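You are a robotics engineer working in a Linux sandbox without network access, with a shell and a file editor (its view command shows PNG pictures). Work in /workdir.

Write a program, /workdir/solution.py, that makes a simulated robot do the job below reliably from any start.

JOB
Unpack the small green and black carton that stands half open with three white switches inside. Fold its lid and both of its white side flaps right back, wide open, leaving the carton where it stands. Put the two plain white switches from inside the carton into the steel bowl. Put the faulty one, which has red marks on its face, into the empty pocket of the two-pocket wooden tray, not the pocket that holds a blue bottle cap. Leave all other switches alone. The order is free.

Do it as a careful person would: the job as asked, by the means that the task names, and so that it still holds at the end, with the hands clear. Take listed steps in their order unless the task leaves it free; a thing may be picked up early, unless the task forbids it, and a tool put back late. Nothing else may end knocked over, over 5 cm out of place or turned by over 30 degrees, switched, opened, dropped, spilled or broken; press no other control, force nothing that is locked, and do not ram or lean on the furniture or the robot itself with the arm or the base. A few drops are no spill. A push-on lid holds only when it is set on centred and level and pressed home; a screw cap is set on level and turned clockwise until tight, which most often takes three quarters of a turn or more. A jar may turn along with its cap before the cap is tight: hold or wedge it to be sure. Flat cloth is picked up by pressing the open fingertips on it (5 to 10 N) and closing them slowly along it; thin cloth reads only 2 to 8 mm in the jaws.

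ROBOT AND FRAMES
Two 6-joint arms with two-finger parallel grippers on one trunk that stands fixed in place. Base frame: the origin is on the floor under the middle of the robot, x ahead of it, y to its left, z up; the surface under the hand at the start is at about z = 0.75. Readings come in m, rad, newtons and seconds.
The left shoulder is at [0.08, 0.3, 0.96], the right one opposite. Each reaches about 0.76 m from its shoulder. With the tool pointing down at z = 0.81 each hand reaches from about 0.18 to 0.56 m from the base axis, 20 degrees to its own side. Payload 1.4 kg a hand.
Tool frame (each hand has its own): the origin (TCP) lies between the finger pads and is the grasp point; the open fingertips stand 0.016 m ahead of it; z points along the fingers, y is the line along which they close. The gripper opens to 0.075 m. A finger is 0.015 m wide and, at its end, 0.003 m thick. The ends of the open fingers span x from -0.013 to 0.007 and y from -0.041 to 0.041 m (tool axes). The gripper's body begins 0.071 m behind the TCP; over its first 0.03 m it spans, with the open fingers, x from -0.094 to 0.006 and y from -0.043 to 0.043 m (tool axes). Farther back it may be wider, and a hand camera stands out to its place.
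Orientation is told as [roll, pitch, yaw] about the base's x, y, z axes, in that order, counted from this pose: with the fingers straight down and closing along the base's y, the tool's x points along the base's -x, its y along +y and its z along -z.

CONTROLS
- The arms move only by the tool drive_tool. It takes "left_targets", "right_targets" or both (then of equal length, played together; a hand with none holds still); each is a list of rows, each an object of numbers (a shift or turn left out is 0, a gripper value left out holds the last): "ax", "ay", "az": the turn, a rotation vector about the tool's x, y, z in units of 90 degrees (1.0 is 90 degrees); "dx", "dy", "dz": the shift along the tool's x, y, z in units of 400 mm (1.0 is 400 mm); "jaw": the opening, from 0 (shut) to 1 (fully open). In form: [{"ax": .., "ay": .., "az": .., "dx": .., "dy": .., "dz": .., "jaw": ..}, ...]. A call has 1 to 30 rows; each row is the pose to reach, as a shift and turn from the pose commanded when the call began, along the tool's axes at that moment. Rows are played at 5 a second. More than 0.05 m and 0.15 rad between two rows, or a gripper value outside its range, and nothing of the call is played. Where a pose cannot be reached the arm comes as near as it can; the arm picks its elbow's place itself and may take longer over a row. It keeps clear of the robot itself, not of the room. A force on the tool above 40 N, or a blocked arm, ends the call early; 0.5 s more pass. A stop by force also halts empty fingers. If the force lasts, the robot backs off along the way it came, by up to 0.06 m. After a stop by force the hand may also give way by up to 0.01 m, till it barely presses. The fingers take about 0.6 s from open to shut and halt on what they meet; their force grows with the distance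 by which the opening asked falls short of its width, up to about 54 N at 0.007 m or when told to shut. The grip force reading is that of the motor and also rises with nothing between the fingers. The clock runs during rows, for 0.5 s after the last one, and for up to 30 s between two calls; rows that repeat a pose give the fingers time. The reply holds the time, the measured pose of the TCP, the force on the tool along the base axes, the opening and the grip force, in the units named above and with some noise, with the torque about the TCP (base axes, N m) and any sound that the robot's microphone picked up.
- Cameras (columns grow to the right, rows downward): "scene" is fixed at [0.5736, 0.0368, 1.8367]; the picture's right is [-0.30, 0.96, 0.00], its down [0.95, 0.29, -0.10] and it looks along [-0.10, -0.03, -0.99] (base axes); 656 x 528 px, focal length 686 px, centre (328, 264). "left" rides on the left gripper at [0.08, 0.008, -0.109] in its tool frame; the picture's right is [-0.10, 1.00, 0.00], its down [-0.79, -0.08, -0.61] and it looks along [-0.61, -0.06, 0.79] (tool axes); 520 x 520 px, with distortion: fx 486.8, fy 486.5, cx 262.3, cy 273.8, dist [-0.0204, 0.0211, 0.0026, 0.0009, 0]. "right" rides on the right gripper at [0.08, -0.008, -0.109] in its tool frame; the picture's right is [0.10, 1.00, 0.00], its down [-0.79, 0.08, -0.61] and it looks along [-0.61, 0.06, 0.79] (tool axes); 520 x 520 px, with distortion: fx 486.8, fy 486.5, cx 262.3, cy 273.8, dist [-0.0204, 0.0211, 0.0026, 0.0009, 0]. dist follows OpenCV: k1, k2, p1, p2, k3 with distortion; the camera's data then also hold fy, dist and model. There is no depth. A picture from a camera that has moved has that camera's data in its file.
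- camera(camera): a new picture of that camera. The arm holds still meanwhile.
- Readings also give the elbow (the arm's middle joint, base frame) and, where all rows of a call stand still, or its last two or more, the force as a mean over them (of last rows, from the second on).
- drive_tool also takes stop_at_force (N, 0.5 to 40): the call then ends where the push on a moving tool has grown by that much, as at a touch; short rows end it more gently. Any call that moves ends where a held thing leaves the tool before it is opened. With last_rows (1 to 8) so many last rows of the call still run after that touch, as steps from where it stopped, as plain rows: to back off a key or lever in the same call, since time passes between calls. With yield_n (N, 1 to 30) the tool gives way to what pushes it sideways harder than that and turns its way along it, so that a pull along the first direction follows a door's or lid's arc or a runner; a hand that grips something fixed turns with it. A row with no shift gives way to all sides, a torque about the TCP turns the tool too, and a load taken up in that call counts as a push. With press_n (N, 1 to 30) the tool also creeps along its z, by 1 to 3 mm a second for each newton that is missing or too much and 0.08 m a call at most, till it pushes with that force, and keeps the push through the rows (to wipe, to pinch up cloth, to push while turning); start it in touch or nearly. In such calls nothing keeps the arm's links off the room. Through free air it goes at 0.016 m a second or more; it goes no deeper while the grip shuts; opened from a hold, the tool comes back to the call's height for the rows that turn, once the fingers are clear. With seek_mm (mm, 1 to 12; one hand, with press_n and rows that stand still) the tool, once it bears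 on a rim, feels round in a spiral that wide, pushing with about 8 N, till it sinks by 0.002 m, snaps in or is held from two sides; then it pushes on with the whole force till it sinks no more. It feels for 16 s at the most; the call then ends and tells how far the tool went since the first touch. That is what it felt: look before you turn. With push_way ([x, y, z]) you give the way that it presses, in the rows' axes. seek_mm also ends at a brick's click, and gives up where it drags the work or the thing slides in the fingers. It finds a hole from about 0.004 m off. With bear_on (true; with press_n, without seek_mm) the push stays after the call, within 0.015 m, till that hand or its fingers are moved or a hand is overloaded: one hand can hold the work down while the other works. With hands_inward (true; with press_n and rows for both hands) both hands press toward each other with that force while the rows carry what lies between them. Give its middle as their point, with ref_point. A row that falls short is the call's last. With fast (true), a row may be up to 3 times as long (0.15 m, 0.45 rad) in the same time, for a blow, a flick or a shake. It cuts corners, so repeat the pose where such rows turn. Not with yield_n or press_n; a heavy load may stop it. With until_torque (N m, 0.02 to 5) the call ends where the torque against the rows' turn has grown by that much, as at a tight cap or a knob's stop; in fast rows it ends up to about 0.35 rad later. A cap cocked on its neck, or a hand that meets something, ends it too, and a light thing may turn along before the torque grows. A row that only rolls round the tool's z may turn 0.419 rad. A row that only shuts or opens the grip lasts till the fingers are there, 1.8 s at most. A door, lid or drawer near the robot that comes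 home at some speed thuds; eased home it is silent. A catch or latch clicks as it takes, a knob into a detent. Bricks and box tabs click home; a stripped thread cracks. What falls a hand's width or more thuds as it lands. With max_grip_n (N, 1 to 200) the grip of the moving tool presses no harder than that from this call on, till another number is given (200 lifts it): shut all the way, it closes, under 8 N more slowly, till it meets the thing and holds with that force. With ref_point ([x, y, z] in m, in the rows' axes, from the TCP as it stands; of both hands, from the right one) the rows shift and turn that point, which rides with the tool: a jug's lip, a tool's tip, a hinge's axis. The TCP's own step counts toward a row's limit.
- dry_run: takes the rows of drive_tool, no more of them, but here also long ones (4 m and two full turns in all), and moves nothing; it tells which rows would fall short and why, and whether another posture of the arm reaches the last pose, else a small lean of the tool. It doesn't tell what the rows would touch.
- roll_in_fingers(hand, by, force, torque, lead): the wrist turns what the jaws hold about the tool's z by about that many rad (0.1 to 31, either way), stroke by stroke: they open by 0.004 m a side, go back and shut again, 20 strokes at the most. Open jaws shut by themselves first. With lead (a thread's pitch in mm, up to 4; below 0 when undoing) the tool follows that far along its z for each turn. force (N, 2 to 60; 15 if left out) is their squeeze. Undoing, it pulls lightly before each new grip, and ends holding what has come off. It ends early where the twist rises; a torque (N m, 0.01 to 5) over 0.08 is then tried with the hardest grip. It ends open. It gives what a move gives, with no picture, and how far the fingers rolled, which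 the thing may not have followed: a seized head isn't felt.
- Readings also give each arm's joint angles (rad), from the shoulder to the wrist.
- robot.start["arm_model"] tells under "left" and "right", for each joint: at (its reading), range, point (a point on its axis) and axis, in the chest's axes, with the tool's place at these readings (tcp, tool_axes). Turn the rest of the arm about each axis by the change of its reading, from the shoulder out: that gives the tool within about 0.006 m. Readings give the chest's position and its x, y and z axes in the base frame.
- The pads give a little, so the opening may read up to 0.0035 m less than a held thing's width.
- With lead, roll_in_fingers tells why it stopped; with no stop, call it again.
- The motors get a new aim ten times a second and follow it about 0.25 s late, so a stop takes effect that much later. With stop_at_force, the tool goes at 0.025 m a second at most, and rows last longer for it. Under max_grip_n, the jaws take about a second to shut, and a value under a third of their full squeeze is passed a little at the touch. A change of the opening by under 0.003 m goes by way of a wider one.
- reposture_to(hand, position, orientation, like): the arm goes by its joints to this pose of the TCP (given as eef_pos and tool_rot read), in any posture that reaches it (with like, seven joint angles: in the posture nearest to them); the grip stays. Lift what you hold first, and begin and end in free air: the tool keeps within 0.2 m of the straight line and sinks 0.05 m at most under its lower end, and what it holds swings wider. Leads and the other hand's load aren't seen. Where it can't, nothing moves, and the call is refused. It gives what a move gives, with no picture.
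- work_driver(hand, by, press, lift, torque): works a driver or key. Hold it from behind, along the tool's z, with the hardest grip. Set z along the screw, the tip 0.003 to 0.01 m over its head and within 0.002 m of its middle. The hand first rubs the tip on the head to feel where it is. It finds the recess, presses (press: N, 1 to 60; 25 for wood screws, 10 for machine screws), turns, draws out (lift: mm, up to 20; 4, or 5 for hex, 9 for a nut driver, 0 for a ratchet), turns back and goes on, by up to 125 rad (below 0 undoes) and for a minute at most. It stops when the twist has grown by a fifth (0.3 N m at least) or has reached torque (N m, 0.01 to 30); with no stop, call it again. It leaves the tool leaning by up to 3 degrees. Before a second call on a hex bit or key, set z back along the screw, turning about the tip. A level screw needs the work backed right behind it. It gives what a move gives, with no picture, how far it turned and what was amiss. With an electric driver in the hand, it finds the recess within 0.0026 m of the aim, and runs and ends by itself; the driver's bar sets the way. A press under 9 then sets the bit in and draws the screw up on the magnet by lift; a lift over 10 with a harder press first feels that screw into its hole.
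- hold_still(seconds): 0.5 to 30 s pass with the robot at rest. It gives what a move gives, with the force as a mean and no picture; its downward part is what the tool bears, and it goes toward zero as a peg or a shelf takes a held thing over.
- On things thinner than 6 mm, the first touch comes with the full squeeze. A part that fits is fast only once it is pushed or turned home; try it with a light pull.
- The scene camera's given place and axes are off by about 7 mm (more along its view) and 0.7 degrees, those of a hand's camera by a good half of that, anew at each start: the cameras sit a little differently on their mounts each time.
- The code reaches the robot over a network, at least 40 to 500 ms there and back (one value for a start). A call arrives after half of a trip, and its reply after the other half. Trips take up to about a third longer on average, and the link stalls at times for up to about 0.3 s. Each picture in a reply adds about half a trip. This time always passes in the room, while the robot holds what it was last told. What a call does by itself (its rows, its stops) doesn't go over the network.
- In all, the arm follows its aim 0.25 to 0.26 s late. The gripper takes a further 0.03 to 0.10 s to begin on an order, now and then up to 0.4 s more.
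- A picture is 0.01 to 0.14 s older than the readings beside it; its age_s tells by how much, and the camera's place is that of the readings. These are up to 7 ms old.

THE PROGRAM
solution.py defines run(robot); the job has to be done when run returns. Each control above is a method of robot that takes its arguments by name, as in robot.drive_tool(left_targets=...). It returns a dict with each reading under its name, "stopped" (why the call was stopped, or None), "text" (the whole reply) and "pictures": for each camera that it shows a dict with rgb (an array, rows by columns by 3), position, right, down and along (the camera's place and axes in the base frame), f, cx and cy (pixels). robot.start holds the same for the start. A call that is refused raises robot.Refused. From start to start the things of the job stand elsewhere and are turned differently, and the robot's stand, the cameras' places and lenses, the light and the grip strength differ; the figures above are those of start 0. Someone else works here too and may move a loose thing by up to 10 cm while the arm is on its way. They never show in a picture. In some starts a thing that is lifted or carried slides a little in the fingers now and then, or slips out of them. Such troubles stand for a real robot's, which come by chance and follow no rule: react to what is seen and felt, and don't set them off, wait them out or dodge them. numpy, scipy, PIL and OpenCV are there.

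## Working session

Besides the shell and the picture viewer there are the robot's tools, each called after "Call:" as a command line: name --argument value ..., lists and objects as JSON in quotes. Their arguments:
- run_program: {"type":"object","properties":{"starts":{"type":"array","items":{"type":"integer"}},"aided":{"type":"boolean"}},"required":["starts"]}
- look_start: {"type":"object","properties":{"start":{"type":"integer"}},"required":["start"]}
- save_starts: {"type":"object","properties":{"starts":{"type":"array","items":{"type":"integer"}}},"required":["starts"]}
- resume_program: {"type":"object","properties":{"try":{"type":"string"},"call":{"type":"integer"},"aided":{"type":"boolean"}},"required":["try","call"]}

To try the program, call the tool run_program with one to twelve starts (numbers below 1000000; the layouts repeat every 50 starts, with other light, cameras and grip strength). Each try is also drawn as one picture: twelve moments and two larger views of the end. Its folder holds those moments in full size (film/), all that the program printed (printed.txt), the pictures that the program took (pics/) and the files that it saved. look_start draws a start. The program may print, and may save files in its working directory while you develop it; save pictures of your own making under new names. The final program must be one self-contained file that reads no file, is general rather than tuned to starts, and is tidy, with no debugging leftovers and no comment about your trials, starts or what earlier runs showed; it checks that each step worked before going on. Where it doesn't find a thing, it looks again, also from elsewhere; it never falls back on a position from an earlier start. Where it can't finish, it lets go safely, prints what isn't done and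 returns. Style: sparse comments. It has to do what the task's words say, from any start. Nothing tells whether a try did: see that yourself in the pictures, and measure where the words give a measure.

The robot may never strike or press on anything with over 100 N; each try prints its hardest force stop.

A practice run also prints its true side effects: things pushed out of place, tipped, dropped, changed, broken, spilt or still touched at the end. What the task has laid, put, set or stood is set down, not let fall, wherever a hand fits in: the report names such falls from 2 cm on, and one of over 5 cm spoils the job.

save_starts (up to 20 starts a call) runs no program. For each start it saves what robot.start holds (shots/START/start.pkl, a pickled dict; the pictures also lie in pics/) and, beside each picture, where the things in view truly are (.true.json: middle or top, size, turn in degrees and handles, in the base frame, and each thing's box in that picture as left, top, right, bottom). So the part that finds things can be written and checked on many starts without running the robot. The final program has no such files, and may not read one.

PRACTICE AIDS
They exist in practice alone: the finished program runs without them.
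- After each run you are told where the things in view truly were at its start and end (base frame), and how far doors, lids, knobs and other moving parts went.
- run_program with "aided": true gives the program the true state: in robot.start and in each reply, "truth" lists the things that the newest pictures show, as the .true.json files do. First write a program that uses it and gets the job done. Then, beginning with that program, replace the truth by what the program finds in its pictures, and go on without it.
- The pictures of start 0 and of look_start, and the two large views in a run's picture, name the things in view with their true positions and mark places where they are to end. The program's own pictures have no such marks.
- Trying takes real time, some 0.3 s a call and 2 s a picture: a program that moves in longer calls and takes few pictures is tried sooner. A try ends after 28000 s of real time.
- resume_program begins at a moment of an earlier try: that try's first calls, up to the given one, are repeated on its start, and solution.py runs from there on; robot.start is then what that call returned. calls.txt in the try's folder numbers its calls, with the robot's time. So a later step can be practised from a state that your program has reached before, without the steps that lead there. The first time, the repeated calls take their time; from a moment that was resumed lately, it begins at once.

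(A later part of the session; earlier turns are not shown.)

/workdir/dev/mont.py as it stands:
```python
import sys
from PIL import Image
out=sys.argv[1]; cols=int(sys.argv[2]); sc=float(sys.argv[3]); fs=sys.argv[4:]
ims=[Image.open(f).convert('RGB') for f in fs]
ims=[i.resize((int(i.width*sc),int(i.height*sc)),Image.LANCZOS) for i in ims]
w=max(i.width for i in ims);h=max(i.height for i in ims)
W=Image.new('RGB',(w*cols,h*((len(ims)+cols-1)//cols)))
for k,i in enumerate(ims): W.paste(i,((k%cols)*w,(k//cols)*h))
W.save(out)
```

```bash
cd /workdir; for s in 8 21 23; do echo == $s; grep -E "pushed|at |>>>|align .* (bowl|tray)|close" runs/013_start$s/notes.txt | cut -c1-190; done; grep "align.*carton" runs/013_start21/notes.txt | cut -c1-170 | head -40
```

```text
== 8
[11 t29] pushed left 4 tilt 45 elbow 72 miss [-0.1, 0.8, 0.0] err [-0.7, -0.6, -0.6, -0.1, 1.4, -0.0] [-5.7, -7.2, -1.0, 4.3, 0.6, 0.6]
[21 t57] pushed right 5 tilt 40 elbow 61 miss [0.6, -1.3, -1.0] err [0.0, -0.4, -0.7, -3.2, 1.5, -1.2] [-23.7, -17.5, -1.4, -1.1, -0.4, 3.8]
[32 t88] pushed left 3 tilt 65 elbow 29 miss [-0.9, 0.6, -0.8] err [-0.8, -0.5, -0.4, 0.3, 1.3, -0.1] [-7.8, -7.2, -0.7, 4.1, 0.1, 0.2]
[39 t107] close 0.86 0.78 moved [-0.6, -0.7] 0.2 red 0.222
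[43 t116] at switch right cost 6.6 gap 7.2 tilt 44 elbow 30 miss [-0.5, 0.3, -1.4] F [-0.4, 1.4, 1.2] w 0.0439  
[47 t126] align right tray sc 0.53 n 121 |z| 0.7 moved [-2.8, -1.6] ang [359.6] true [0.0]
[50 t136] at place right cost 1.7 gap 7.1 tilt 35 elbow 37 miss [-0.5, -0.0, -0.5] F [-6.7, -1.6, 1.6] w 0.0255 [8. 0.] [624.4, -298.8, 9.0]
[56 t152] close 0.87 0.77 moved [-0.9, 0.4] -0.6 red 0.002
[60 t161] at switch left cost 4.4 gap 6.4 tilt 49 elbow 34 miss [0.1, 0.4, -0.3] F [-7.3, 5.6, 2.0] w 0.0437  
[64 t171] align left bowl sc 1.00 n 45 |z| 1.5 moved [-0.2, 7.3] ang [0.0] true [0.0]
[65 t175] at place left cost 31.8 gap 0.1 tilt 65 elbow 31 miss [-5.1, 2.2, -16.5] F [-8.9, 0.5, 3.2] w 0.0255 [-8. 33.] [762.8, 189.5, 16.6]
[71 t194] close 0.69 0.63 moved [-1.1, -0.1] -0.4 red -0.023
[76 t204] at switch left cost 12.1 gap 4.6 tilt 50 elbow 31 miss [-0.0, -0.3, 1.8] F [8.0, -5.5, -1.9] w 0.0437  
[78 t209] >>> Looking again: no safe way to put the switch down at the bowl
[82 t222] >>> Looking again: no safe way to put the switch down at the bowl
[83 t222] >>> Looking again: no safe way to put the switch down at the bowl
[84 t222] >>> Looking again: no safe way to put the switch down at the bowl
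[84 t222] >>> cpu 26
== 21
[10 t30] pushed left 4 tilt 45 elbow 109 miss [0.9, 1.6, 0.2] err [0.7, 0.1, -0.1, -1.6, 0.4, -0.7] [0.1, 12.3, -1.4, 6.3, -1.7, -4.2]
[20 t62] pushed right 5 tilt 20 elbow 78 miss [0.3, -1.0, -1.4] err [0.7, -1.0, 0.5, 0.2, -1.7, -2.5] [8.3, 11.9, -0.1, -4.8, -1.0, -1.6]
[26 t80] pushed right 5 tilt 40 elbow 93 miss [-0.1, -0.9, -1.6] err [1.1, -0.3, 1.1, 1.2, -1.0, -1.7] [16.3, 13.2, 0.2, -5.1, -0.9, -1.2]
[39 t114] pushed left 3 tilt 55 elbow 48 miss [-1.3, 0.3, -1.0] err [1.0, 0.3, -0.1, -1.4, 0.3, -0.1] [-1.4, 10.6, -1.5, 6.6, -1.8, -4.1]
[46 t135] close 0.9 1.0 moved [-1.4, -1.3] -0.5 red 0.201
[49 t143] at switch right cost 0.0 gap 8.1 tilt 28 elbow 48 miss [1.1, -0.0, -1.4] F [-4.6, -3.9, 2.0] w 0.0441  
[53 t153] align right tray sc 0.57 n 125 |z| 2.4 moved [-1.9, -4.8] ang [0.9] true [0.0]
[54 t157] at place right cost 0.0 gap 8.9 tilt 28 elbow 92 miss [0.8, -1.3, -0.8] F [-4.6, -1.8, 1.1] w 0.0255 [0. 0.] [522.9, -214.6, 5.0]
[60 t173] close 0.88 1.0 moved [-1.3, -0.5] -0.4 red -0.002
[63 t182] at switch left cost 0.7 gap 8.2 tilt 29 elbow 68 miss [-1.1, 0.6, -0.9] F [-7.8, 4.8, 1.6] w 0.0438  
[67 t191] align left bowl sc 0.78 n 67 |z| 2.8 moved [3.7, 0.1] ang [0.0] true [0.0]
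[68 t198] at place left cost 1.6 gap 8.3 tilt 28 elbow 86 miss [1.1, -0.3, -0.5] F [-4.0, 0.4, 1.2] w 0.0259 [0. 0.] [527.2, 270.7, 12.8]
[74 t215] close 0.88 0.85 moved [-1.8, -0.6] 0.9 red -0.002
[78 t225] at switch left cost 0.7 gap 8.5 tilt 28 elbow 52 miss [1.0, 0.2, 1.5] F [-4.4, 3.4, 0.8] w 0.0438  
[82 t236] align left bowl sc 0.90 n 63 |z| 2.6 moved [4.1, -0.7] ang [0.0] true [0.0]
[83 t242] at place left cost 26.0 gap -0.5 tilt 31 elbow 69 miss [-11.5, 3.4, -21.8] F [-4.9, 0.6, 6.0] w 0.0259 [0. 0.] [531.1, 240.6, 13.3]
[87 t252] >>> Done.
[87 t252] >>> cpu 27
== 23
[11 t34] pushed left 4 tilt 45 elbow 73 miss [0.2, -1.3, -0.1] err [0.0, -0.4, -0.9, -1.8, 0.3, -3.1] [-13.6, 1.5, -1.4, 12.1, 0.9, -5.8]
[22 t67] pushed right 5 tilt 45 elbow 81 miss [1.1, 0.2, 0.7] err [0.2, -0.6, 0.1, 1.3, -0.8, 2.3] [2.1, -4.5, -0.5, -1.4, -1.6, 3.9]
[34 t108] pushed right 3 tilt 61 elbow 37 miss [-1.0, -0.3, -1.2] err [0.5, -0.6, -0.3, 1.8, -1.0, 2.5] [3.8, -5.6, -0.7, -0.2, -2.3, 4.1]
[41 t130] close 0.85 0.83 moved [-0.5, -0.2] 0.6 red 0.308
[44 t140] at switch right cost 1.7 gap 7.8 tilt 34 elbow 35 miss [0.6, -0.5, -1.6] F [-4.5, -2.7, 1.1] w 0.0438  
[48 t150] align right tray sc 0.47 n 124 |z| 2.2 moved [0.7, -2.2] ang [0.7] true [0.0]
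[48 t150] >>> Looking again: the tray isn't where it was
[53 t166] align right tray sc 0.51 n 130 |z| 1.2 moved [-2.0, -1.9] ang [0.8] true [0.0]
[54 t171] at place right cost 0.9 gap 11.1 tilt 26 elbow 52 miss [-0.7, 0.2, -2.0] F [-4.4, -0.6, 1.3] w 0.0257 [8. 0.] [617.5, -283.3, 9.0]
[60 t189] close 0.84 0.74 moved [1.9, -0.0] -0.5 red 0.001
[63 t199] at switch left cost 3.7 gap 6.2 tilt 49 elbow 35 miss [0.9, -0.8, -1.4] F [-6.1, 4.4, 1.7] w 0.044  
[67 t210] align left bowl sc 0.91 n 65 |z| 2.2 moved [6.0, 5.3] ang [0.0] true [0.0]
[71 t220] at place left cost 22.7 gap 1.3 tilt 60 elbow 29 miss [0.1, -0.1, -0.0] F [3.4, 0.0, -1.3] w 0.0259 [ -8. -22.] [750.8, 198.9, 15.0]
[77 t239] close 0.68 0.59 moved [-0.9, -0.0] 0.2 red 0.0
[81 t250] at switch left cost 11.8 gap 5.6 tilt 50 elbow 30 miss [0.8, 0.9, -0.5] F [-1.3, 1.1, 0.0] w 0.0437  
[85 t262] align left bowl sc 0.78 n 56 |z| 1.3 moved [1.2, 4.3] ang [0.0] true [0.0]
[86 t269] at place left cost 36.8 gap 0.8 tilt 57 elbow 23 miss [0.3, -0.7, -1.8] F [-5.2, 1.3, 1.3] w 0.0259 [-8.  0.] [740.4, 163.7, 23.1]
[90 t280] >>> Done.
[90 t280] >>> cpu 26
[7 t18] align left carton sc 0.86 n 467 |z| 1.6 moved [0.0, -0.1] ang [0.6, 87.0, 64.3, 65.8] true [-0.0, 86.1, 64.9, 64.9]
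[7 t18] align left carton sc 0.86 n 467 |z| 0.3 moved [0.0, -0.0] ang [0.6, 87.0, 64.3, 65.7] true [-0.0, 86.1, 64.9, 64.9]
[9 t24] align left carton sc 0.72 n 355 |z| 2.4 moved [-1.1, -1.2] ang [0.8, 92.3, 65.2, 64.6] true [-0.0, 86.1, 64.9, 64.9]
[13 t36] align left carton sc 0.87 n 447 |z| 1.7 moved [0.9, 0.1] ang [0.6, 87.2, 173.9, 65.5] true [-0.0, 86.1, 173.7, 64.9]
[13 t36] align left carton sc 0.87 n 447 |z| 0.4 moved [0.1, 0.0] ang [0.6, 87.2, 173.7, 65.6] true [-0.0, 86.1, 173.7, 64.9]
[17 t48] align right carton sc 0.78 n 362 |z| 2.1 moved [-0.1, -0.1] ang [0.7, 86.5, 170.5, 63.7] true [-0.0, 86.1, 173.7, 64.9]
[17 t48] align right carton sc 0.79 n 360 |z| 0.2 moved [0.0, -0.0] ang [0.7, 86.3, 170.4, 63.7] true [-0.0, 86.1, 173.7, 64.9]
[19 t55] align right carton sc 0.59 n 374 |z| 1.2 moved [0.1, 0.2] ang [0.6, 85.6, 171.1, 67.2] true [-0.0, 86.1, 173.7, 64.9]
[23 t69] align right carton sc 0.70 n 358 |z| 3.2 moved [-1.5, 0.2] ang [0.8, 86.0, 174.6, 169.3] true [-0.0, 86.1, 173.8, 169.8]
[23 t69] align right carton sc 0.82 n 359 |z| 1.9 moved [-0.6, 0.2] ang [0.6, 86.5, 173.9, 169.4] true [-0.0, 86.1, 173.8, 169.8]
[25 t74] align right carton sc 0.89 n 211 |z| 2.6 moved [0.5, -2.4] ang [0.5, 85.6, 172.3, 169.4] true [-0.0, 86.1, 173.8, 169.8]
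[29 t86] align right carton sc 0.81 n 367 |z| 2.4 moved [-1.0, 1.8] ang [0.6, 86.8, 172.4, 174.4] true [-0.0, 86.1, 173.8, 174.8]
[29 t86] align right carton sc 0.90 n 366 |z| 0.7 moved [-0.3, 0.1] ang [0.6, 85.3, 172.4, 174.6] true [-0.0, 86.1, 173.8, 174.8]
[33 t98] align left carton sc 0.94 n 449 |z| 0.9 moved [-0.0, -0.7] ang [0.8, 85.6, 174.3, 174.7] true [-0.0, 86.1, 173.8, 174.8]
[33 t98] align left carton sc 0.89 n 451 |z| 0.3 moved [0.1, -0.0] ang [0.8, 87.1, 174.3, 174.5] true [-0.0, 86.1, 173.8, 174.8]
[35 t103] align left carton sc 0.97 n 135 |z| 1.3 moved [0.3, 0.0] ang [0.8, 86.2, 174.3, 174.5] true [-0.0, 86.1, 173.8, 174.8]
[42 t122] align left carton sc 0.92 n 422 |z| 1.0 moved [-0.3, 0.7] ang [0.7, 171.1, 174.1, 175.2] true [-0.0, 170.0, 173.9, 174.9]
[42 t122] align left carton sc 0.93 n 423 |z| 0.4 moved [-0.2, 0.1] ang [0.7, 171.2, 174.3, 175.2] true [-0.0, 170.0, 173.9, 174.9]
[46 t135] align right carton sc 0.85 n 366 |z| 2.3 moved [-2.0, -0.4] ang [0.5, 174.8, 173.6, 175.4] true [-0.0, 170.0, 173.9, 174.9]
[48 t139] align right carton sc 0.70 n 179 |z| 1.1 moved [-0.1, -0.5] ang [0.1, 172.2, 174.2, 175.4] true [-0.0, 170.0, 173.9, 174.9]
[60 t173] align left carton sc 0.87 n 251 |z| 1.5 moved [0.0, -1.1] ang [0.5, 172.2, 174.9, 175.4] true [-0.0, 170.0, 173.9, 174.9]
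[62 t177] align left carton sc 0.83 n 221 |z| 1.1 moved [0.1, -0.9] ang [0.5, 172.1, 174.1, 175.4] true [-0.0, 170.0, 173.9, 174.9]
[74 t215] align left carton sc 0.90 n 315 |z| 3.0 moved [-0.1, 0.1] ang [0.6, 170.9, 174.1, 175.3] true [-0.0, 170.0, 174.0, 174.9]
[76 t219] align left carton sc 0.85 n 247 |z| 1.1 moved [0.7, 0.2] ang [1.0, 170.6, 174.1, 175.5] true [-0.0, 170.0, 174.0, 174.9]
```

```bash
cd /workdir && ls runs/013_start21/dbg | tr '\n' ' '; D=runs/013_start21/dbg; python3 dev/mont.py view/a.png 3 1.2 $D/007_carton.jpg $D/019_carton.jpg $D/046_carton.jpg $D/048_carton.jpg $D/053_tray.jpg $D/082_bowl.jpg
```

```text
007_carton.jpg 009_carton.jpg 013_carton.jpg 017_carton.jpg 019_carton.jpg 023_carton.jpg 025_carton.jpg 029_carton.jpg 033_carton.jpg 035_carton.jpg 042_carton.jpg 044_sw.jpg 046_carton.jpg 046_close.jpg 048_carton.jpg 053_tray.jpg 058_sw.jpg 060_carton.jpg 060_close.jpg 062_carton.jpg 067_bowl.jpg 072_sw.jpg 074_carton.jpg 074_close.jpg 076_carton.jpg 082_bowl.jpg 
```

View /workdir/view/a.png

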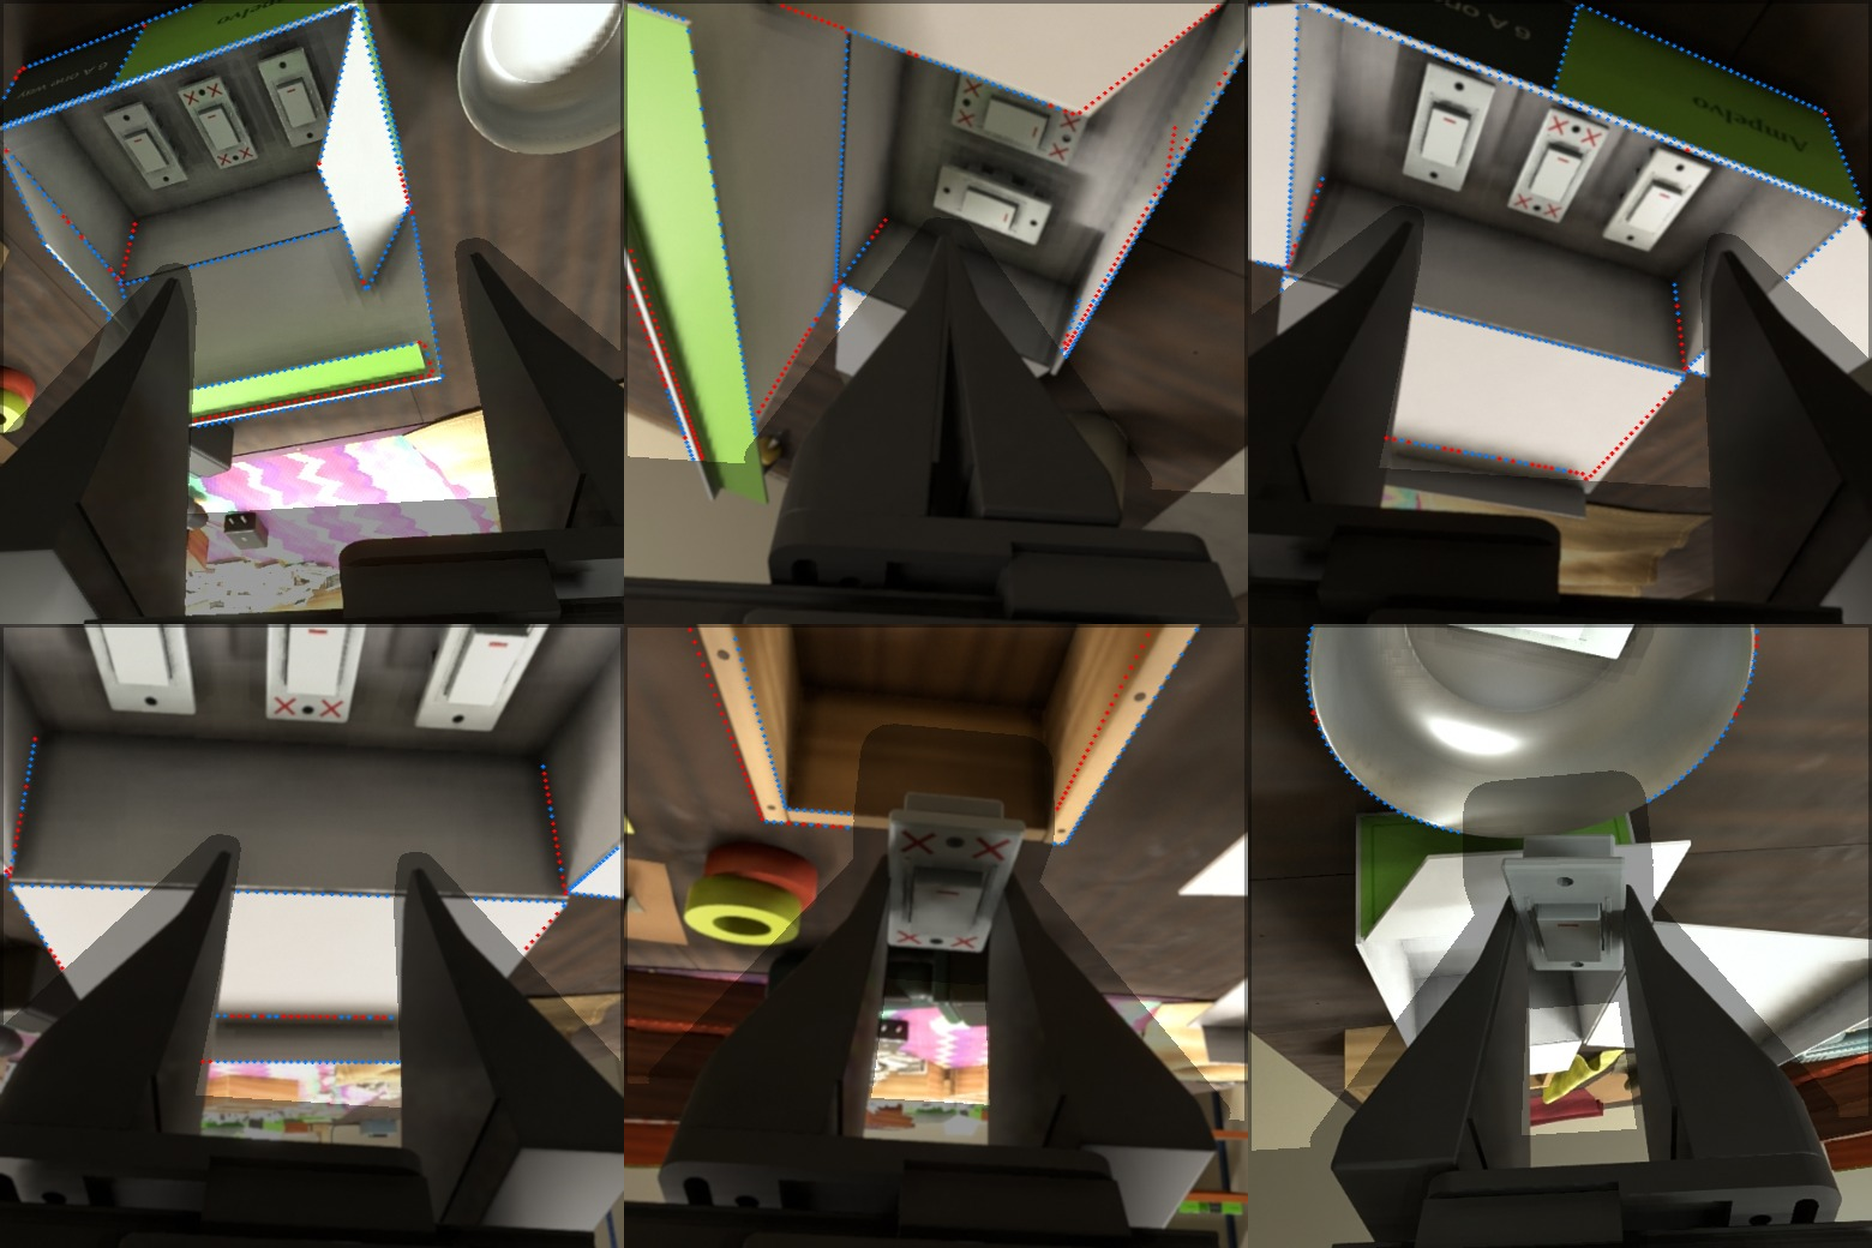

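```bash
cd /workdir; ls; ls dev src runs; wc -l src/*.py; cat dev/build.sh dev/tail.py
```

```text
__pycache__
dev
pics
runs
shots
solution.py
src
start0
view
dev:
__pycache__
build.sh
dbg.py
kin.py
lib.py
mont.py
summ.py
t1.py
t2.py
t3.py
t4.py
t5.py
t6.py
tail.py
tail_fric.py
vis.py
viz.py

runs:
005_start0
006_start0
007_start0
008_start1
008_start21
008_start3
008_start8
009_start0
009_start1
010_start1
011_start1
012_start0
013_start1
013_start21
013_start23
013_start3
013_start39
013_start8

src:
a_head.py
b_models.py
c_view.py
d_arm.py
e_plan.py
f_job.py
   66 src/a_head.py
  127 src/b_models.py
  283 src/c_view.py
  151 src/d_arm.py
  206 src/e_plan.py
  373 src/f_job.py
 1206 total
#!/bin/bash
# build.sh [tail]: concatenates src parts (+ optional dev tail) into solution.py
cd /workdir
cat src/[a-z]_*.py $1 > solution.py
python3 -m py_compile solution.py && wc -l solution.py


# ======== development hooks
import sys, pickle, time, traceback
sys.path.insert(0, '/workdir/dev')
import dbg
_run = run
class Spy:
    def __init__(s, r): s.r = r; s.start = r.start; s.log = [('start', {}, r.start)]; s.truth = r.start.get('truth'); s.Refused = r.Refused; s.t = 0; s.last = r.start
    def __getattr__(s, n):
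        def f(**k):
            r = getattr(s.r, n)(**k); s.log.append((n, k, r))
            if r.get('truth'): s.truth = r['truth']
            if n != 'camera': s.last = r
            return r
        return f
def run(robot):
    spy = Spy(robot); t0 = time.process_time(); out = open('notes.txt', 'w'); dbg.install(globals(), spy, out)
    try: _run(spy)
    finally:
        pickle.dump(spy.log, open('log.pkl', 'wb')); print('cpu', round(time.process_time() - t0))
```

```bash
cd /workdir; cat src/a_head.py src/b_models.py src/c_view.py
```

```text
"""Opens the carton wide, then sorts its switches into the steel bowl and the wooden tray."""
import itertools

import cv2
import numpy as np
from scipy.spatial.transform import Rotation

TABLE = 0.75
UP = np.array([0.0, 0.0, 1.0])
DOWN_POSE = np.diag([-1.0, 1.0, -1.0])
JAW = 0.075
rad = np.radians


class Retry(Exception):
    """A step didn't work out; the robot looks again and decides anew."""


def rot(v):
    v = np.asarray(v, float)
    return Rotation.from_rotvec(v.reshape(-1, 3)).as_matrix().reshape(v.shape + (3,))


def rvec(R):
    return Rotation.from_matrix(R).as_rotvec()


def about(axis, angle):
    return rot(np.multiply.outer(angle, np.eye(3)[axis]))


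def facing(heading, tilt, roll=0.0):
    return about(2, heading) @ about(1, -tilt) @ DOWN_POSE @ about(2, roll)


def turned(R, v):
    return (R @ np.asarray(v)[..., None])[..., 0]


def square(M):
    u, _, v = np.linalg.svd(np.array(M, float))
    return u @ v


def grid(*axes):
    return np.array(list(itertools.product(*axes)), float).T


def span(a, b, n):
    return np.linspace(np.array(a, float), np.array(b, float), n)


def frame(s):
    return np.array([s[0], s[1], TABLE]), about(2, s[2])


def world(s, P):
    t, R = frame(s)
    return np.asarray(P) @ R.T + t


def local(s, P):
    t, R = frame(s)
    return (np.asarray(P) - t) @ R


# ---------------------------------------------------------------- shapes

LID, LEFT_FLAP, RIGHT_FLAP = 3, 4, 5
LEAF_NAME = {LID: "lid", LEFT_FLAP: "left flap", RIGHT_FLAP: "right flap"}
LEAF_OPEN = {LID: rad(170), LEFT_FLAP: rad(175), RIGHT_FLAP: rad(175)}
HALF_OPEN = rad([86, 65, 65])
BOWL_WALL = [(0.0, 0.002), (0.035, 0.002), (0.048, 0.02), (0.059, 0.046)]
CUP_WALL = [(0.03, 0.0), (0.032, 0.075), (0.0, 0.075)]
POCKET = 0.044
SWITCH = np.array([0.029, 0.0135, 0.0085])


def line(a, b, bright=(0, 0, 0)):
    """An edge, with the direction in which its brighter side lies (zero if unknown)."""
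    return [np.array([a, b, bright], float)]


def outline(points, bright=0):
    mid = np.mean(points, axis=0)
    return [np.array([points[i - 1], points[i], bright * (mid - points[i])]) for i in range(len(points))]


def rect(hx, hy, z, x=0.0):
    return np.array([(x - hx, -hy, z), (x + hx, -hy, z), (x + hx, hy, z), (x - hx, hy, z)])


def ring(r, z, n=32):
    a = np.arange(n) * 2 * np.pi / n
    return np.c_[r * np.cos(a), r * np.sin(a), np.full(n, z)]


def walls(hx, hy, top, x=0.0):
    lo, hi = rect(hx, hy, 0, x), rect(hx, hy, top, x)
    return [np.array([lo[i - 1], lo[i], hi[i], hi[i - 1]]) for i in range(4)]


def placed(t, R, edges, faces=()):
    edges = np.array(edges) @ R.T
    edges[:, :2] += t
    return edges, [f @ R.T + t for f in faces]


def join(*models):
    return np.concatenate([m[0] for m in models]), [f for m in models for f in m[1]]


def leaf_point(leaf, angle, r, along, inward=0.0):
    """A point of the lid or a flap in the carton's frame, r from its hinge."""
    out = -r * np.cos(angle) - inward * np.sin(angle)
    up = r * np.sin(angle) - inward * np.cos(angle)
    out, up, along = np.broadcast_arrays(out, up, along)
    if leaf == LID:
        return np.stack([0.062 + out, along, 0.066 + up], -1)
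    return np.stack([along, (0.099 + out) * (1 if leaf == LEFT_FLAP else -1), 0.063 + up], -1)


def leaf_faces(leaf, angle):
    if leaf == LID:
        wide = np.array([-1, -1, 1, 1])
        return [leaf_point(leaf, angle, np.array([0, 0.125, 0.125, 0]), 0.1 * wide),
                leaf_point(leaf, angle, 0.121, 0.096 * wide, np.array([0, 0.025, 0.025, 0]))]
    return [leaf_point(leaf, angle, np.array([0, 0.0695, 0.0695, 0]), np.array([-0.0595, -0.027, 0.057, 0.0605]))]


def carton_model(s):
    leaves = [f for leaf in LEAF_NAME for f in leaf_faces(leaf, s[leaf])]
    edges = line((-0.0625, -0.1, 0.065), (-0.0625, 0.1, 0.065), (1, 0, 0))
    edges += line((-0.0605, -0.098, 0.065), (-0.0605, 0.098, 0.065), (-1, 0, 0))
    edges += line((-0.0625, -0.0245, 0.064), (-0.0625, -0.0165, 0.002), (0, 1, 0))
    edges += outline(rect(0.0625, 0.1, 0.001))
    for corner in rect(0.0625, 0.1, 0.0):
        edges += line(corner, corner + 0.064 * UP)
    for face in leaves:
        edges += outline(face)
    return placed(*frame(s), edges, leaves + walls(0.0615, 0.099, 0.065) + [rect(0.0625, 0.1, 0.004)])


def tray_model(s):
    """The empty pocket lies towards +x."""
    edges = outline(rect(0.095, 0.0515, 0.055), 1) + outline(rect(0.086, 0.0425, 0.055), -1)
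    for x in (-0.003, 0.003):
        edges += line((x, -0.042, 0.049), (x, 0.042, 0.049), (-x, 0, 0))
    return placed(*frame(s), edges, walls(0.09, 0.047, 0.054))


def bowl_model(s):
    return placed(*frame(s), outline(ring(0.06, 0.046), 1))


def cup_model(s):
    return placed(*frame(s), outline(ring(0.032, 0.075, 20), 1))


def switch_model(s):
    """s holds x, y, yaw, the height of what it lies on, and half its width and height as it lies."""
    top = s[3] + 2 * s[5]
    rocker = outline(rect(0.0125, 0.0075, top + 0.003), 1) if s[4] > s[5] else []
    return placed(*frame(s), outline(rect(SWITCH[0], s[4], top), 1) + rocker)


def finger_model(width):
    edges = []
    for s in (1, -1):
        back = [(0.0064, s * (width / 2 + t), z) for t, z in ((0.0028, 0.0155), (0.0074, -0.0108), (0.0229, -0.0475))]
        edges += line(back[0], back[1], (0, s, 0)) + line(back[1], back[2], (0, s, 0))
        edges += line((-0.006, s * width / 2, 0.0155), (-0.029, s * width / 2, -0.0195))
    return np.array(edges), []


def finger_balls(width):
    z = np.linspace(0.016, -0.056, 16)
    thick = np.interp(-z, [-0.016, 0.011, 0.048, 0.056], [0.003, 0.0075, 0.023, 0.028])
    back = np.interp(-z, [-0.016, 0.02, 0.038, 0.056], [-0.005, -0.029, -0.05, -0.09])
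    return np.concatenate([np.c_[x + 0 * z, s * (width / 2 + t + 0 * z), z, 0 * z] for s in (1, -1)
                           for x, t in ((0.007, 0), (0.007, thick), (back, thick / 2), (back / 2, thick))])


def body_balls(width):
    """The gripper's body, the wrist and the camera on its rod, as x, y, z, radius in the tool's frame."""
    half = max(width / 2 + 0.02, 0.036)
    balls = [(x, y, z, 0.009) for x in np.linspace(-0.086, -0.002, 6) for y in np.linspace(-half, half, 6)
             for z in (-0.066, -0.082)]
    balls += [(-0.044, 0, z, 0.031) for z in (-0.11, -0.135, -0.16, -0.19)] + [(-0.044, 0, -0.24, 0.045)]
    balls += [(x, 0, -0.122, 0.01) for x in np.linspace(-0.005, 0.07, 7)] + [(0.088, 0, -0.12, 0.024)]
    return np.array(balls)


# ---------------------------------------------------------------- fitting shapes to pictures

def sample(img, uv):
    uv = np.asarray(uv, np.float32)
    flat = uv.reshape(-1, uv.shape[-2], 2)
    return cv2.remap(img, flat[..., 0], flat[..., 1], cv2.INTER_LINEAR).reshape(uv.shape[:-1] + img.shape[2:])


def edge_strength(gx, gy, nx, ny, signed):
    across = gx * nx + gy * ny
    e = np.maximum(np.where(signed, across, np.abs(across)) - 1.5 * np.abs(gy * nx - gx * ny) - 0.004, 0)
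    return (e / (e + 0.04)).astype(np.float32)


def hidden(P, eye, faces):
    out = np.zeros(len(P), bool)
    d = eye - P
    for q in faces:
        n = np.cross(q[2] - q[0], q[3] - q[1])
        n /= np.linalg.norm(n)
        gap = (q[0] - P) @ n
        t = gap / (d @ n + 1e-12)
        inward = np.cross(n, np.roll(q, -1, 0) - q)
        inside = ((P + d * t[:, None]) @ inward.T > (q * inward).sum(1)).all(1)
        out |= (t > 0) & (t < 1) & (np.abs(gap) > 0.0022) & inside
    return out


class View:
    def __init__(self, pic):
        self.rgb = np.ascontiguousarray(pic["rgb"])
        self.pose = np.array(pic["position"], float), square(np.array([pic["right"], pic["down"], pic["along"]]).T)
        self.f = np.array([pic["f"], pic.get("fy", pic["f"])])
        self.c = np.array([pic["cx"], pic["cy"]]) - 0.5
        self.dist = np.array(pic.get("dist", np.zeros(5)), float)
        self.grey = self.rgb.astype(np.float32) @ np.float32([0.3, 0.5, 0.2])
        self.tone = cv2.GaussianBlur(np.log(self.grey + 0.4 * np.median(self.grey) + 8), (0, 0), 0.8)
        self.gx = cv2.Sobel(self.tone, cv2.CV_32F, 1, 0, scale=0.125)
        self.gy = cv2.Sobel(self.tone, cv2.CV_32F, 0, 1, scale=0.125)
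        self.free = np.zeros(self.grey.shape, np.float32)
        self.free[3:-3, 3:-3] = 1
        self.maps = {}

    def project(self, P, pose=None):
        p, R = pose or self.pose
        Q = (np.asarray(P) - p) @ R
        z = np.maximum(Q[..., 2], 1e-3)
        x, y = np.clip(Q[..., 0] / z, -4, 4), np.clip(Q[..., 1] / z, -4, 4)
        k1, k2, p1, p2 = self.dist[:4]
        r = np.minimum(x * x + y * y, 1.0)
        g = 1 + k1 * r + k2 * r * r
        u = x * g + 2 * p1 * x * y + p2 * (r + 2 * x * x)
        v = y * g + p1 * (r + 2 * y * y) + 2 * p2 * x * y
        return np.stack([u, v], -1) * self.f + self.c

    def at_height(self, uv, z):
        p, R = self.pose
        ray = R @ np.r_[(np.asarray(uv) - self.c) / self.f, 1]
        return p + ray * (z - p[2]) / ray[2]

    def pixels_per_metre(self, P):
        return self.f[0] / max((P - self.pose[0]) @ self.pose[1][:, 2], 0.05)

    def mask(self, P, grow):
        hull = cv2.convexHull(np.clip(self.project(P), -2000, 2000).astype(np.int32))
        cv2.fillConvexPoly(self.free, hull, 0)
        cv2.polylines(self.free, [hull], True, 0, 2 * int(grow))

    def colours(self, P):
        return sample(self.rgb.astype(np.float32), self.project(P))

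    def blobs(self, test, z, least):
        """Middles of the patches whose colour passes the test, largest first; least is an area in square metres."""
        r, g, b = np.moveaxis(cv2.GaussianBlur(self.rgb.astype(np.float32), (0, 0), 1.0), -1, 0)
        n, _, stats, mids = cv2.connectedComponentsWithStats((test(r, g, b) & (self.free > 0)).astype(np.uint8))
        found = [(stats[i, 4], self.at_height(mids[i], z)) for i in range(1, n)]
        return [P for area, P in sorted(found, key=lambda f: -f[0])
                if area > least * self.pixels_per_metre(P) ** 2 and in_workspace(P)]

    def edge_map(self, k, signed, blur):
        key = (k % (24 if signed else 12), signed, blur)
        if key not in self.maps:
            a = k * np.pi / 12
            e = edge_strength(self.gx, self.gy, np.cos(a), np.sin(a), signed) * self.free
            e = cv2.dilate(e, np.ones((2 * blur - 1,) * 2, np.uint8))
            self.maps[key] = cv2.GaussianBlur(e, (0, 0), 0.8 * blur) - 0.2 * self.free
        return self.maps[key]


def in_workspace(P):
    return 0.2 < P[0] < 0.95 and abs(P[1]) < 0.6


class Marks:
    """Points along those edges of a model that a camera sees."""

    def __init__(self, view, model, pose=None, spacing=6, margin=0, cover=()):
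        edges, faces = model
        pose = pose or view.pose
        ends = np.clip(view.project(edges[:, :2], pose), -200, 850)
        count = np.clip(np.linalg.norm(ends[:, 0] - ends[:, 1], axis=1) / spacing, 1, 60).astype(int)
        which = np.repeat(np.arange(len(edges)), count)
        t = np.concatenate([(np.arange(n) + 0.5) / n for n in count])[:, None]
        e = edges[which]
        P = e[:, 0] + (e[:, 1] - e[:, 0]) * t
        uv = view.project(P, pose)
        d = view.project(P + 0.01 * (e[:, 1] - e[:, 0]), pose) - uv
        n = np.c_[-d[:, 1], d[:, 0]] / (np.linalg.norm(d, axis=1)[:, None] + 1e-9)
        n[((view.project(P + 0.01 * e[:, 2], pose) - uv) * n).sum(1) < 0] *= -1
        keep = ~hidden(P, pose[0], list(faces) + list(cover)) & ((P - pose[0]) @ pose[1][:, 2] > 0.03)
        if margin:
            keep &= ((uv > -margin) & (uv < np.array(view.free.shape[::-1]) + margin)).all(1)
        else:
            keep &= sample(view.free, uv) > 0.99
        self.which, self.t, self.uv, self.n = which[keep], t[keep], uv[keep], n[keep]
        self.signed, self.share = e[keep, 2].any(1), keep.mean()
        self.hit = np.zeros(keep.sum())

    def points(self, edges):
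        e = edges[self.which]
        return e[:, 0] + (e[:, 1] - e[:, 0]) * self.t

    def best_shift(self, view, reach, blur):
        """The shift within reach pixels that lays the marks best on the picture's edges, and its merit."""
        size = 2 * reach + 1
        total = np.zeros((size, size), np.float32)
        h, w = view.free.shape
        bins = np.round(np.arctan2(self.n[:, 1], self.n[:, 0]) * 12 / np.pi).astype(int)
        for (u, v), k, signed in zip((np.round(self.uv).astype(int) - reach).tolist(), bins.tolist(), self.signed.tolist()):
            u0, v0, u1, v1 = max(u, 0), max(v, 0), min(u + size, w), min(v + size, h)
            if u1 > u0 and v1 > v0:
                total[v0 - v:v1 - v, u0 - u:u1 - u] += view.edge_map(k, signed, blur)[v0:v1, u0:u1]
        v, u = np.unravel_index(total.argmax(), total.shape)
        return total[v, u] / (len(bins) + 4), np.array([u - reach, v - reach])


class Fit:
    """Fits the parameters x of build(x) -> (model, camera pose) to a picture's edges, from wide to narrow search."""

    def __init__(self, view, build, x, sigma, widths, prior=None, spacing=6, cover=()):
        self.x, sigma = np.array(x, float), np.array(sigma, float)
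        prior = self.x.copy() if prior is None else prior
        loose = np.flatnonzero(sigma > 0)
        self.score, self.spread = 0.0, sigma.copy()
        for width in widths:
            self.marks = marks = Marks(view, *build(self.x), spacing, cover=cover)
            if len(marks.uv) < 6:
                return
            steps = np.arange(-width, width + 0.01, 0.5)
            uv = marks.uv[:, None] + steps[:, None] * marks.n[:, None]
            e = edge_strength(sample(view.gx, uv), sample(view.gy, uv), marks.n[:, :1], marks.n[:, 1:], marks.signed[:, None])
            e *= sample(view.free, uv) * (e >= np.roll(e, 1, 1)) * (e >= np.roll(e, -1, 1))
            e[:, [0, -1]] = 0
            best = (e * np.exp(-0.7 * (steps / width) ** 2)).argmax(1)
            weight, gap = e[np.arange(len(e)), best], steps[best]
            J = np.zeros((len(gap), len(loose)))
            for k, i in enumerate(loose):
                model, pose = build(self.x + 1e-4 * np.eye(len(sigma))[i])
                J[:, k] = ((view.project(marks.points(model[0]), pose) - marks.uv) * marks.n).sum(1) * 1e4
            step = np.zeros(len(loose))
            for _ in range(5):
                w = 0.3 * weight / (1 + ((gap - J @ step) / (0.3 * width)) ** 2) / max(1, width / 3) ** 2
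                self.information = (J.T * w) @ J
                H = self.information + np.diag(sigma[loose] ** -2)
                step = np.linalg.solve(H, (J.T * w) @ gap + (prior - self.x)[loose] / sigma[loose] ** 2)
            self.x[loose] += step
        marks.hit = (np.abs(gap - J @ step) < min(1.6, 0.5 * width)) * np.minimum(weight / 0.3, 1)
        self.score = marks.hit.mean()
        self.spread[loose] = np.sqrt(np.diag(np.linalg.inv(H)))


def search(view, model, seeds, reach, sigma, keep=3, cover=(), blur=2):
    """Fits of a model (x, y, ...) from its most promising seeds, each free to shift by reach metres; best first."""
    def shifted(s, metres, blur):
        shape = model(s)
        mid = shape[0][:, 0].mean(0)
        marks = Marks(view, shape, spacing=7, margin=30, cover=cover)
        merit, duv = marks.best_shift(view, int(min(metres * view.pixels_per_metre(mid), 120)) + 1, blur)
        s = np.array(s, float)
        s[:2] += (view.at_height(view.project(mid) + duv, mid[2]) - mid)[:2]
        return merit, s

    rough = sorted((shifted(s, reach, blur) for s in seeds), key=lambda r: -r[0])[:keep]
    fits = [Fit(view, lambda x: (model(x), view.pose), shifted(s, 0.01, blur)[1], sigma, [5, 4, 3, 2.5, 2], spacing=4, cover=cover)
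            for _, s in rough]
    return sorted(fits, key=lambda f: -f.score)


def around(P, reach, step):
    offsets = np.arange(-round(reach / step), round(reach / step) + 1) * step
    return [(P[0] + dx, P[1] + dy) for dx in offsets for dy in offsets]


def is_green(r, g, b):
    return (g > 1.12 * r) & (g > 1.35 * b) & (g > 50)


def is_blue(r, g, b):
    return (b > 1.35 * r) & (b > 1.2 * g) & (b > 45)


def leaf_marks(view, s, leaf):
    edges = [e for f in leaf_faces(leaf, s[leaf]) for e in outline(f)[1:]]
    return Marks(view, (placed(*frame(s), edges)[0], carton_model(s)[1]), spacing=5)


def scan_leaf(view, s, leaf):
    """The angle at which the most of the leaf's outline lies on edges of the picture."""
    def merit(angle):
        marks = leaf_marks(view, np.r_[s[:leaf], angle, s[leaf + 1:]], leaf)
        return marks.best_shift(view, 1, 2)[0] * np.sqrt(len(marks.uv)) - 0.3 * abs(angle - s[leaf])
    return max(np.linspace(rad(15), LEAF_OPEN[leaf], 64), key=merit)


def find_carton(view, known):
    last = known.get("carton")
    if last is None:
        seeds = [(*xy, a, *HALF_OPEN) for P in view.blobs(is_green, TABLE + 0.16, 8e-4)[:2]
                 for xy in around(P, 0.07, 0.07) for a in rad(np.arange(0, 360, 8))]
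    else:
        seeds = [(*xy, last[2] + a, *last[3:]) for xy in around(last, 0.08, 0.08) for a in rad(np.arange(-35, 36, 7))]
    return search(view, carton_model, seeds, 0.05, SIGMA["carton"], blur=3)


def find_tray(view, known):
    """The tray is the two-pocket frame around a blue cap."""
    seeds = [(P[0] + POCKET * np.cos(a), P[1] + POCKET * np.sin(a), a)
             for P in view.blobs(is_blue, TABLE + 0.02, 2e-4)[:4] for a in rad(np.arange(0, 360, 6))]
    return search(view, tray_model, seeds, 0.03, SIGMA["tray"])


def find_round(view, model):
    seeds = [(*xy, 0) for xy in around((0.58, 0.0), 0.55, 0.11) if in_workspace(xy)]
    return [fit for fit in search(view, model, seeds, 0.06, SIGMA["bowl"], keep=8) if fit.marks.share > 0.5]


def ring_colour(view, s, radius, height):
    return np.median(view.colours(world(s, ring(radius, height))), axis=0)


def find_bowl(view, known):
    def is_steel(s):
        inner, outer = ring_colour(view, s, 0.048, 0.046), ring_colour(view, s, 0.075, 0.046)
        return inner.min() > 0.6 * inner.max() and inner.sum() > 1.1 * outer.sum()
    return [fit for fit in find_round(view, bowl_model) if is_steel(fit.x)]


def find_cup(view, known):
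    def is_cup(s):
        rim, inner = ring_colour(view, s, 0.03, 0.075), ring_colour(view, s, 0.008, 0.02)
        apart = "bowl" not in known or np.linalg.norm(s[:2] - known["bowl"][:2]) > 0.06
        return apart and rim.min() > 0.5 * rim.max() and rim.sum() > 1.3 * inner.sum()
    return [fit for fit in find_round(view, cup_model) if is_cup(fit.x)]


def distinct(fits, apart):
    kept = []
    for fit in fits:
        if all(np.linalg.norm(fit.x[:2] - other.x[:2]) > apart for other in kept):
            kept.append(fit)
    return kept


def redness(view, s, cover):
    """How much redder than the plate's middle the places of the crosses look."""
    def red(points):
        P = world(s, np.c_[points, np.full(len(points), s[3] + 2 * s[5])])
        seen = ~hidden(P, view.pose[0], cover) & (sample(view.free, view.project(P)) > 0.99)
        c = view.colours(P)[seen] + 1
        return np.log(c[:, 0] / c[:, 1]) if seen.mean() > 0.8 else None
    patch = grid(np.linspace(-0.003, 0.003, 5), np.linspace(-0.003, 0.003, 5)).T
    plain = red(grid(np.linspace(-0.005, 0.005, 5), np.linspace(-0.005, 0.005, 5)).T)
    corners = [red(patch + corner) for corner in grid([-0.0226, 0.0226], [-0.0075, 0.0075]).T]
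    corners = [c.mean() for c in corners if c is not None]
    return np.mean(corners) - np.median(plain) if corners and plain is not None else 0.0


MODEL = {"carton": carton_model, "tray": tray_model, "bowl": bowl_model, "cup": cup_model}
FINDER = {"carton": find_carton, "tray": find_tray, "bowl": find_bowl, "cup": find_cup}
SIGMA = {"carton": [0.02, 0.02, 0.1, 0, 0, 0], "tray": [0.02, 0.02, 0.1], "bowl": [0.02, 0.02, 0], "cup": [0.02, 0.02, 0],
         "switch": [0.01, 0.01, 0.2, 0, 0, 0]}
```

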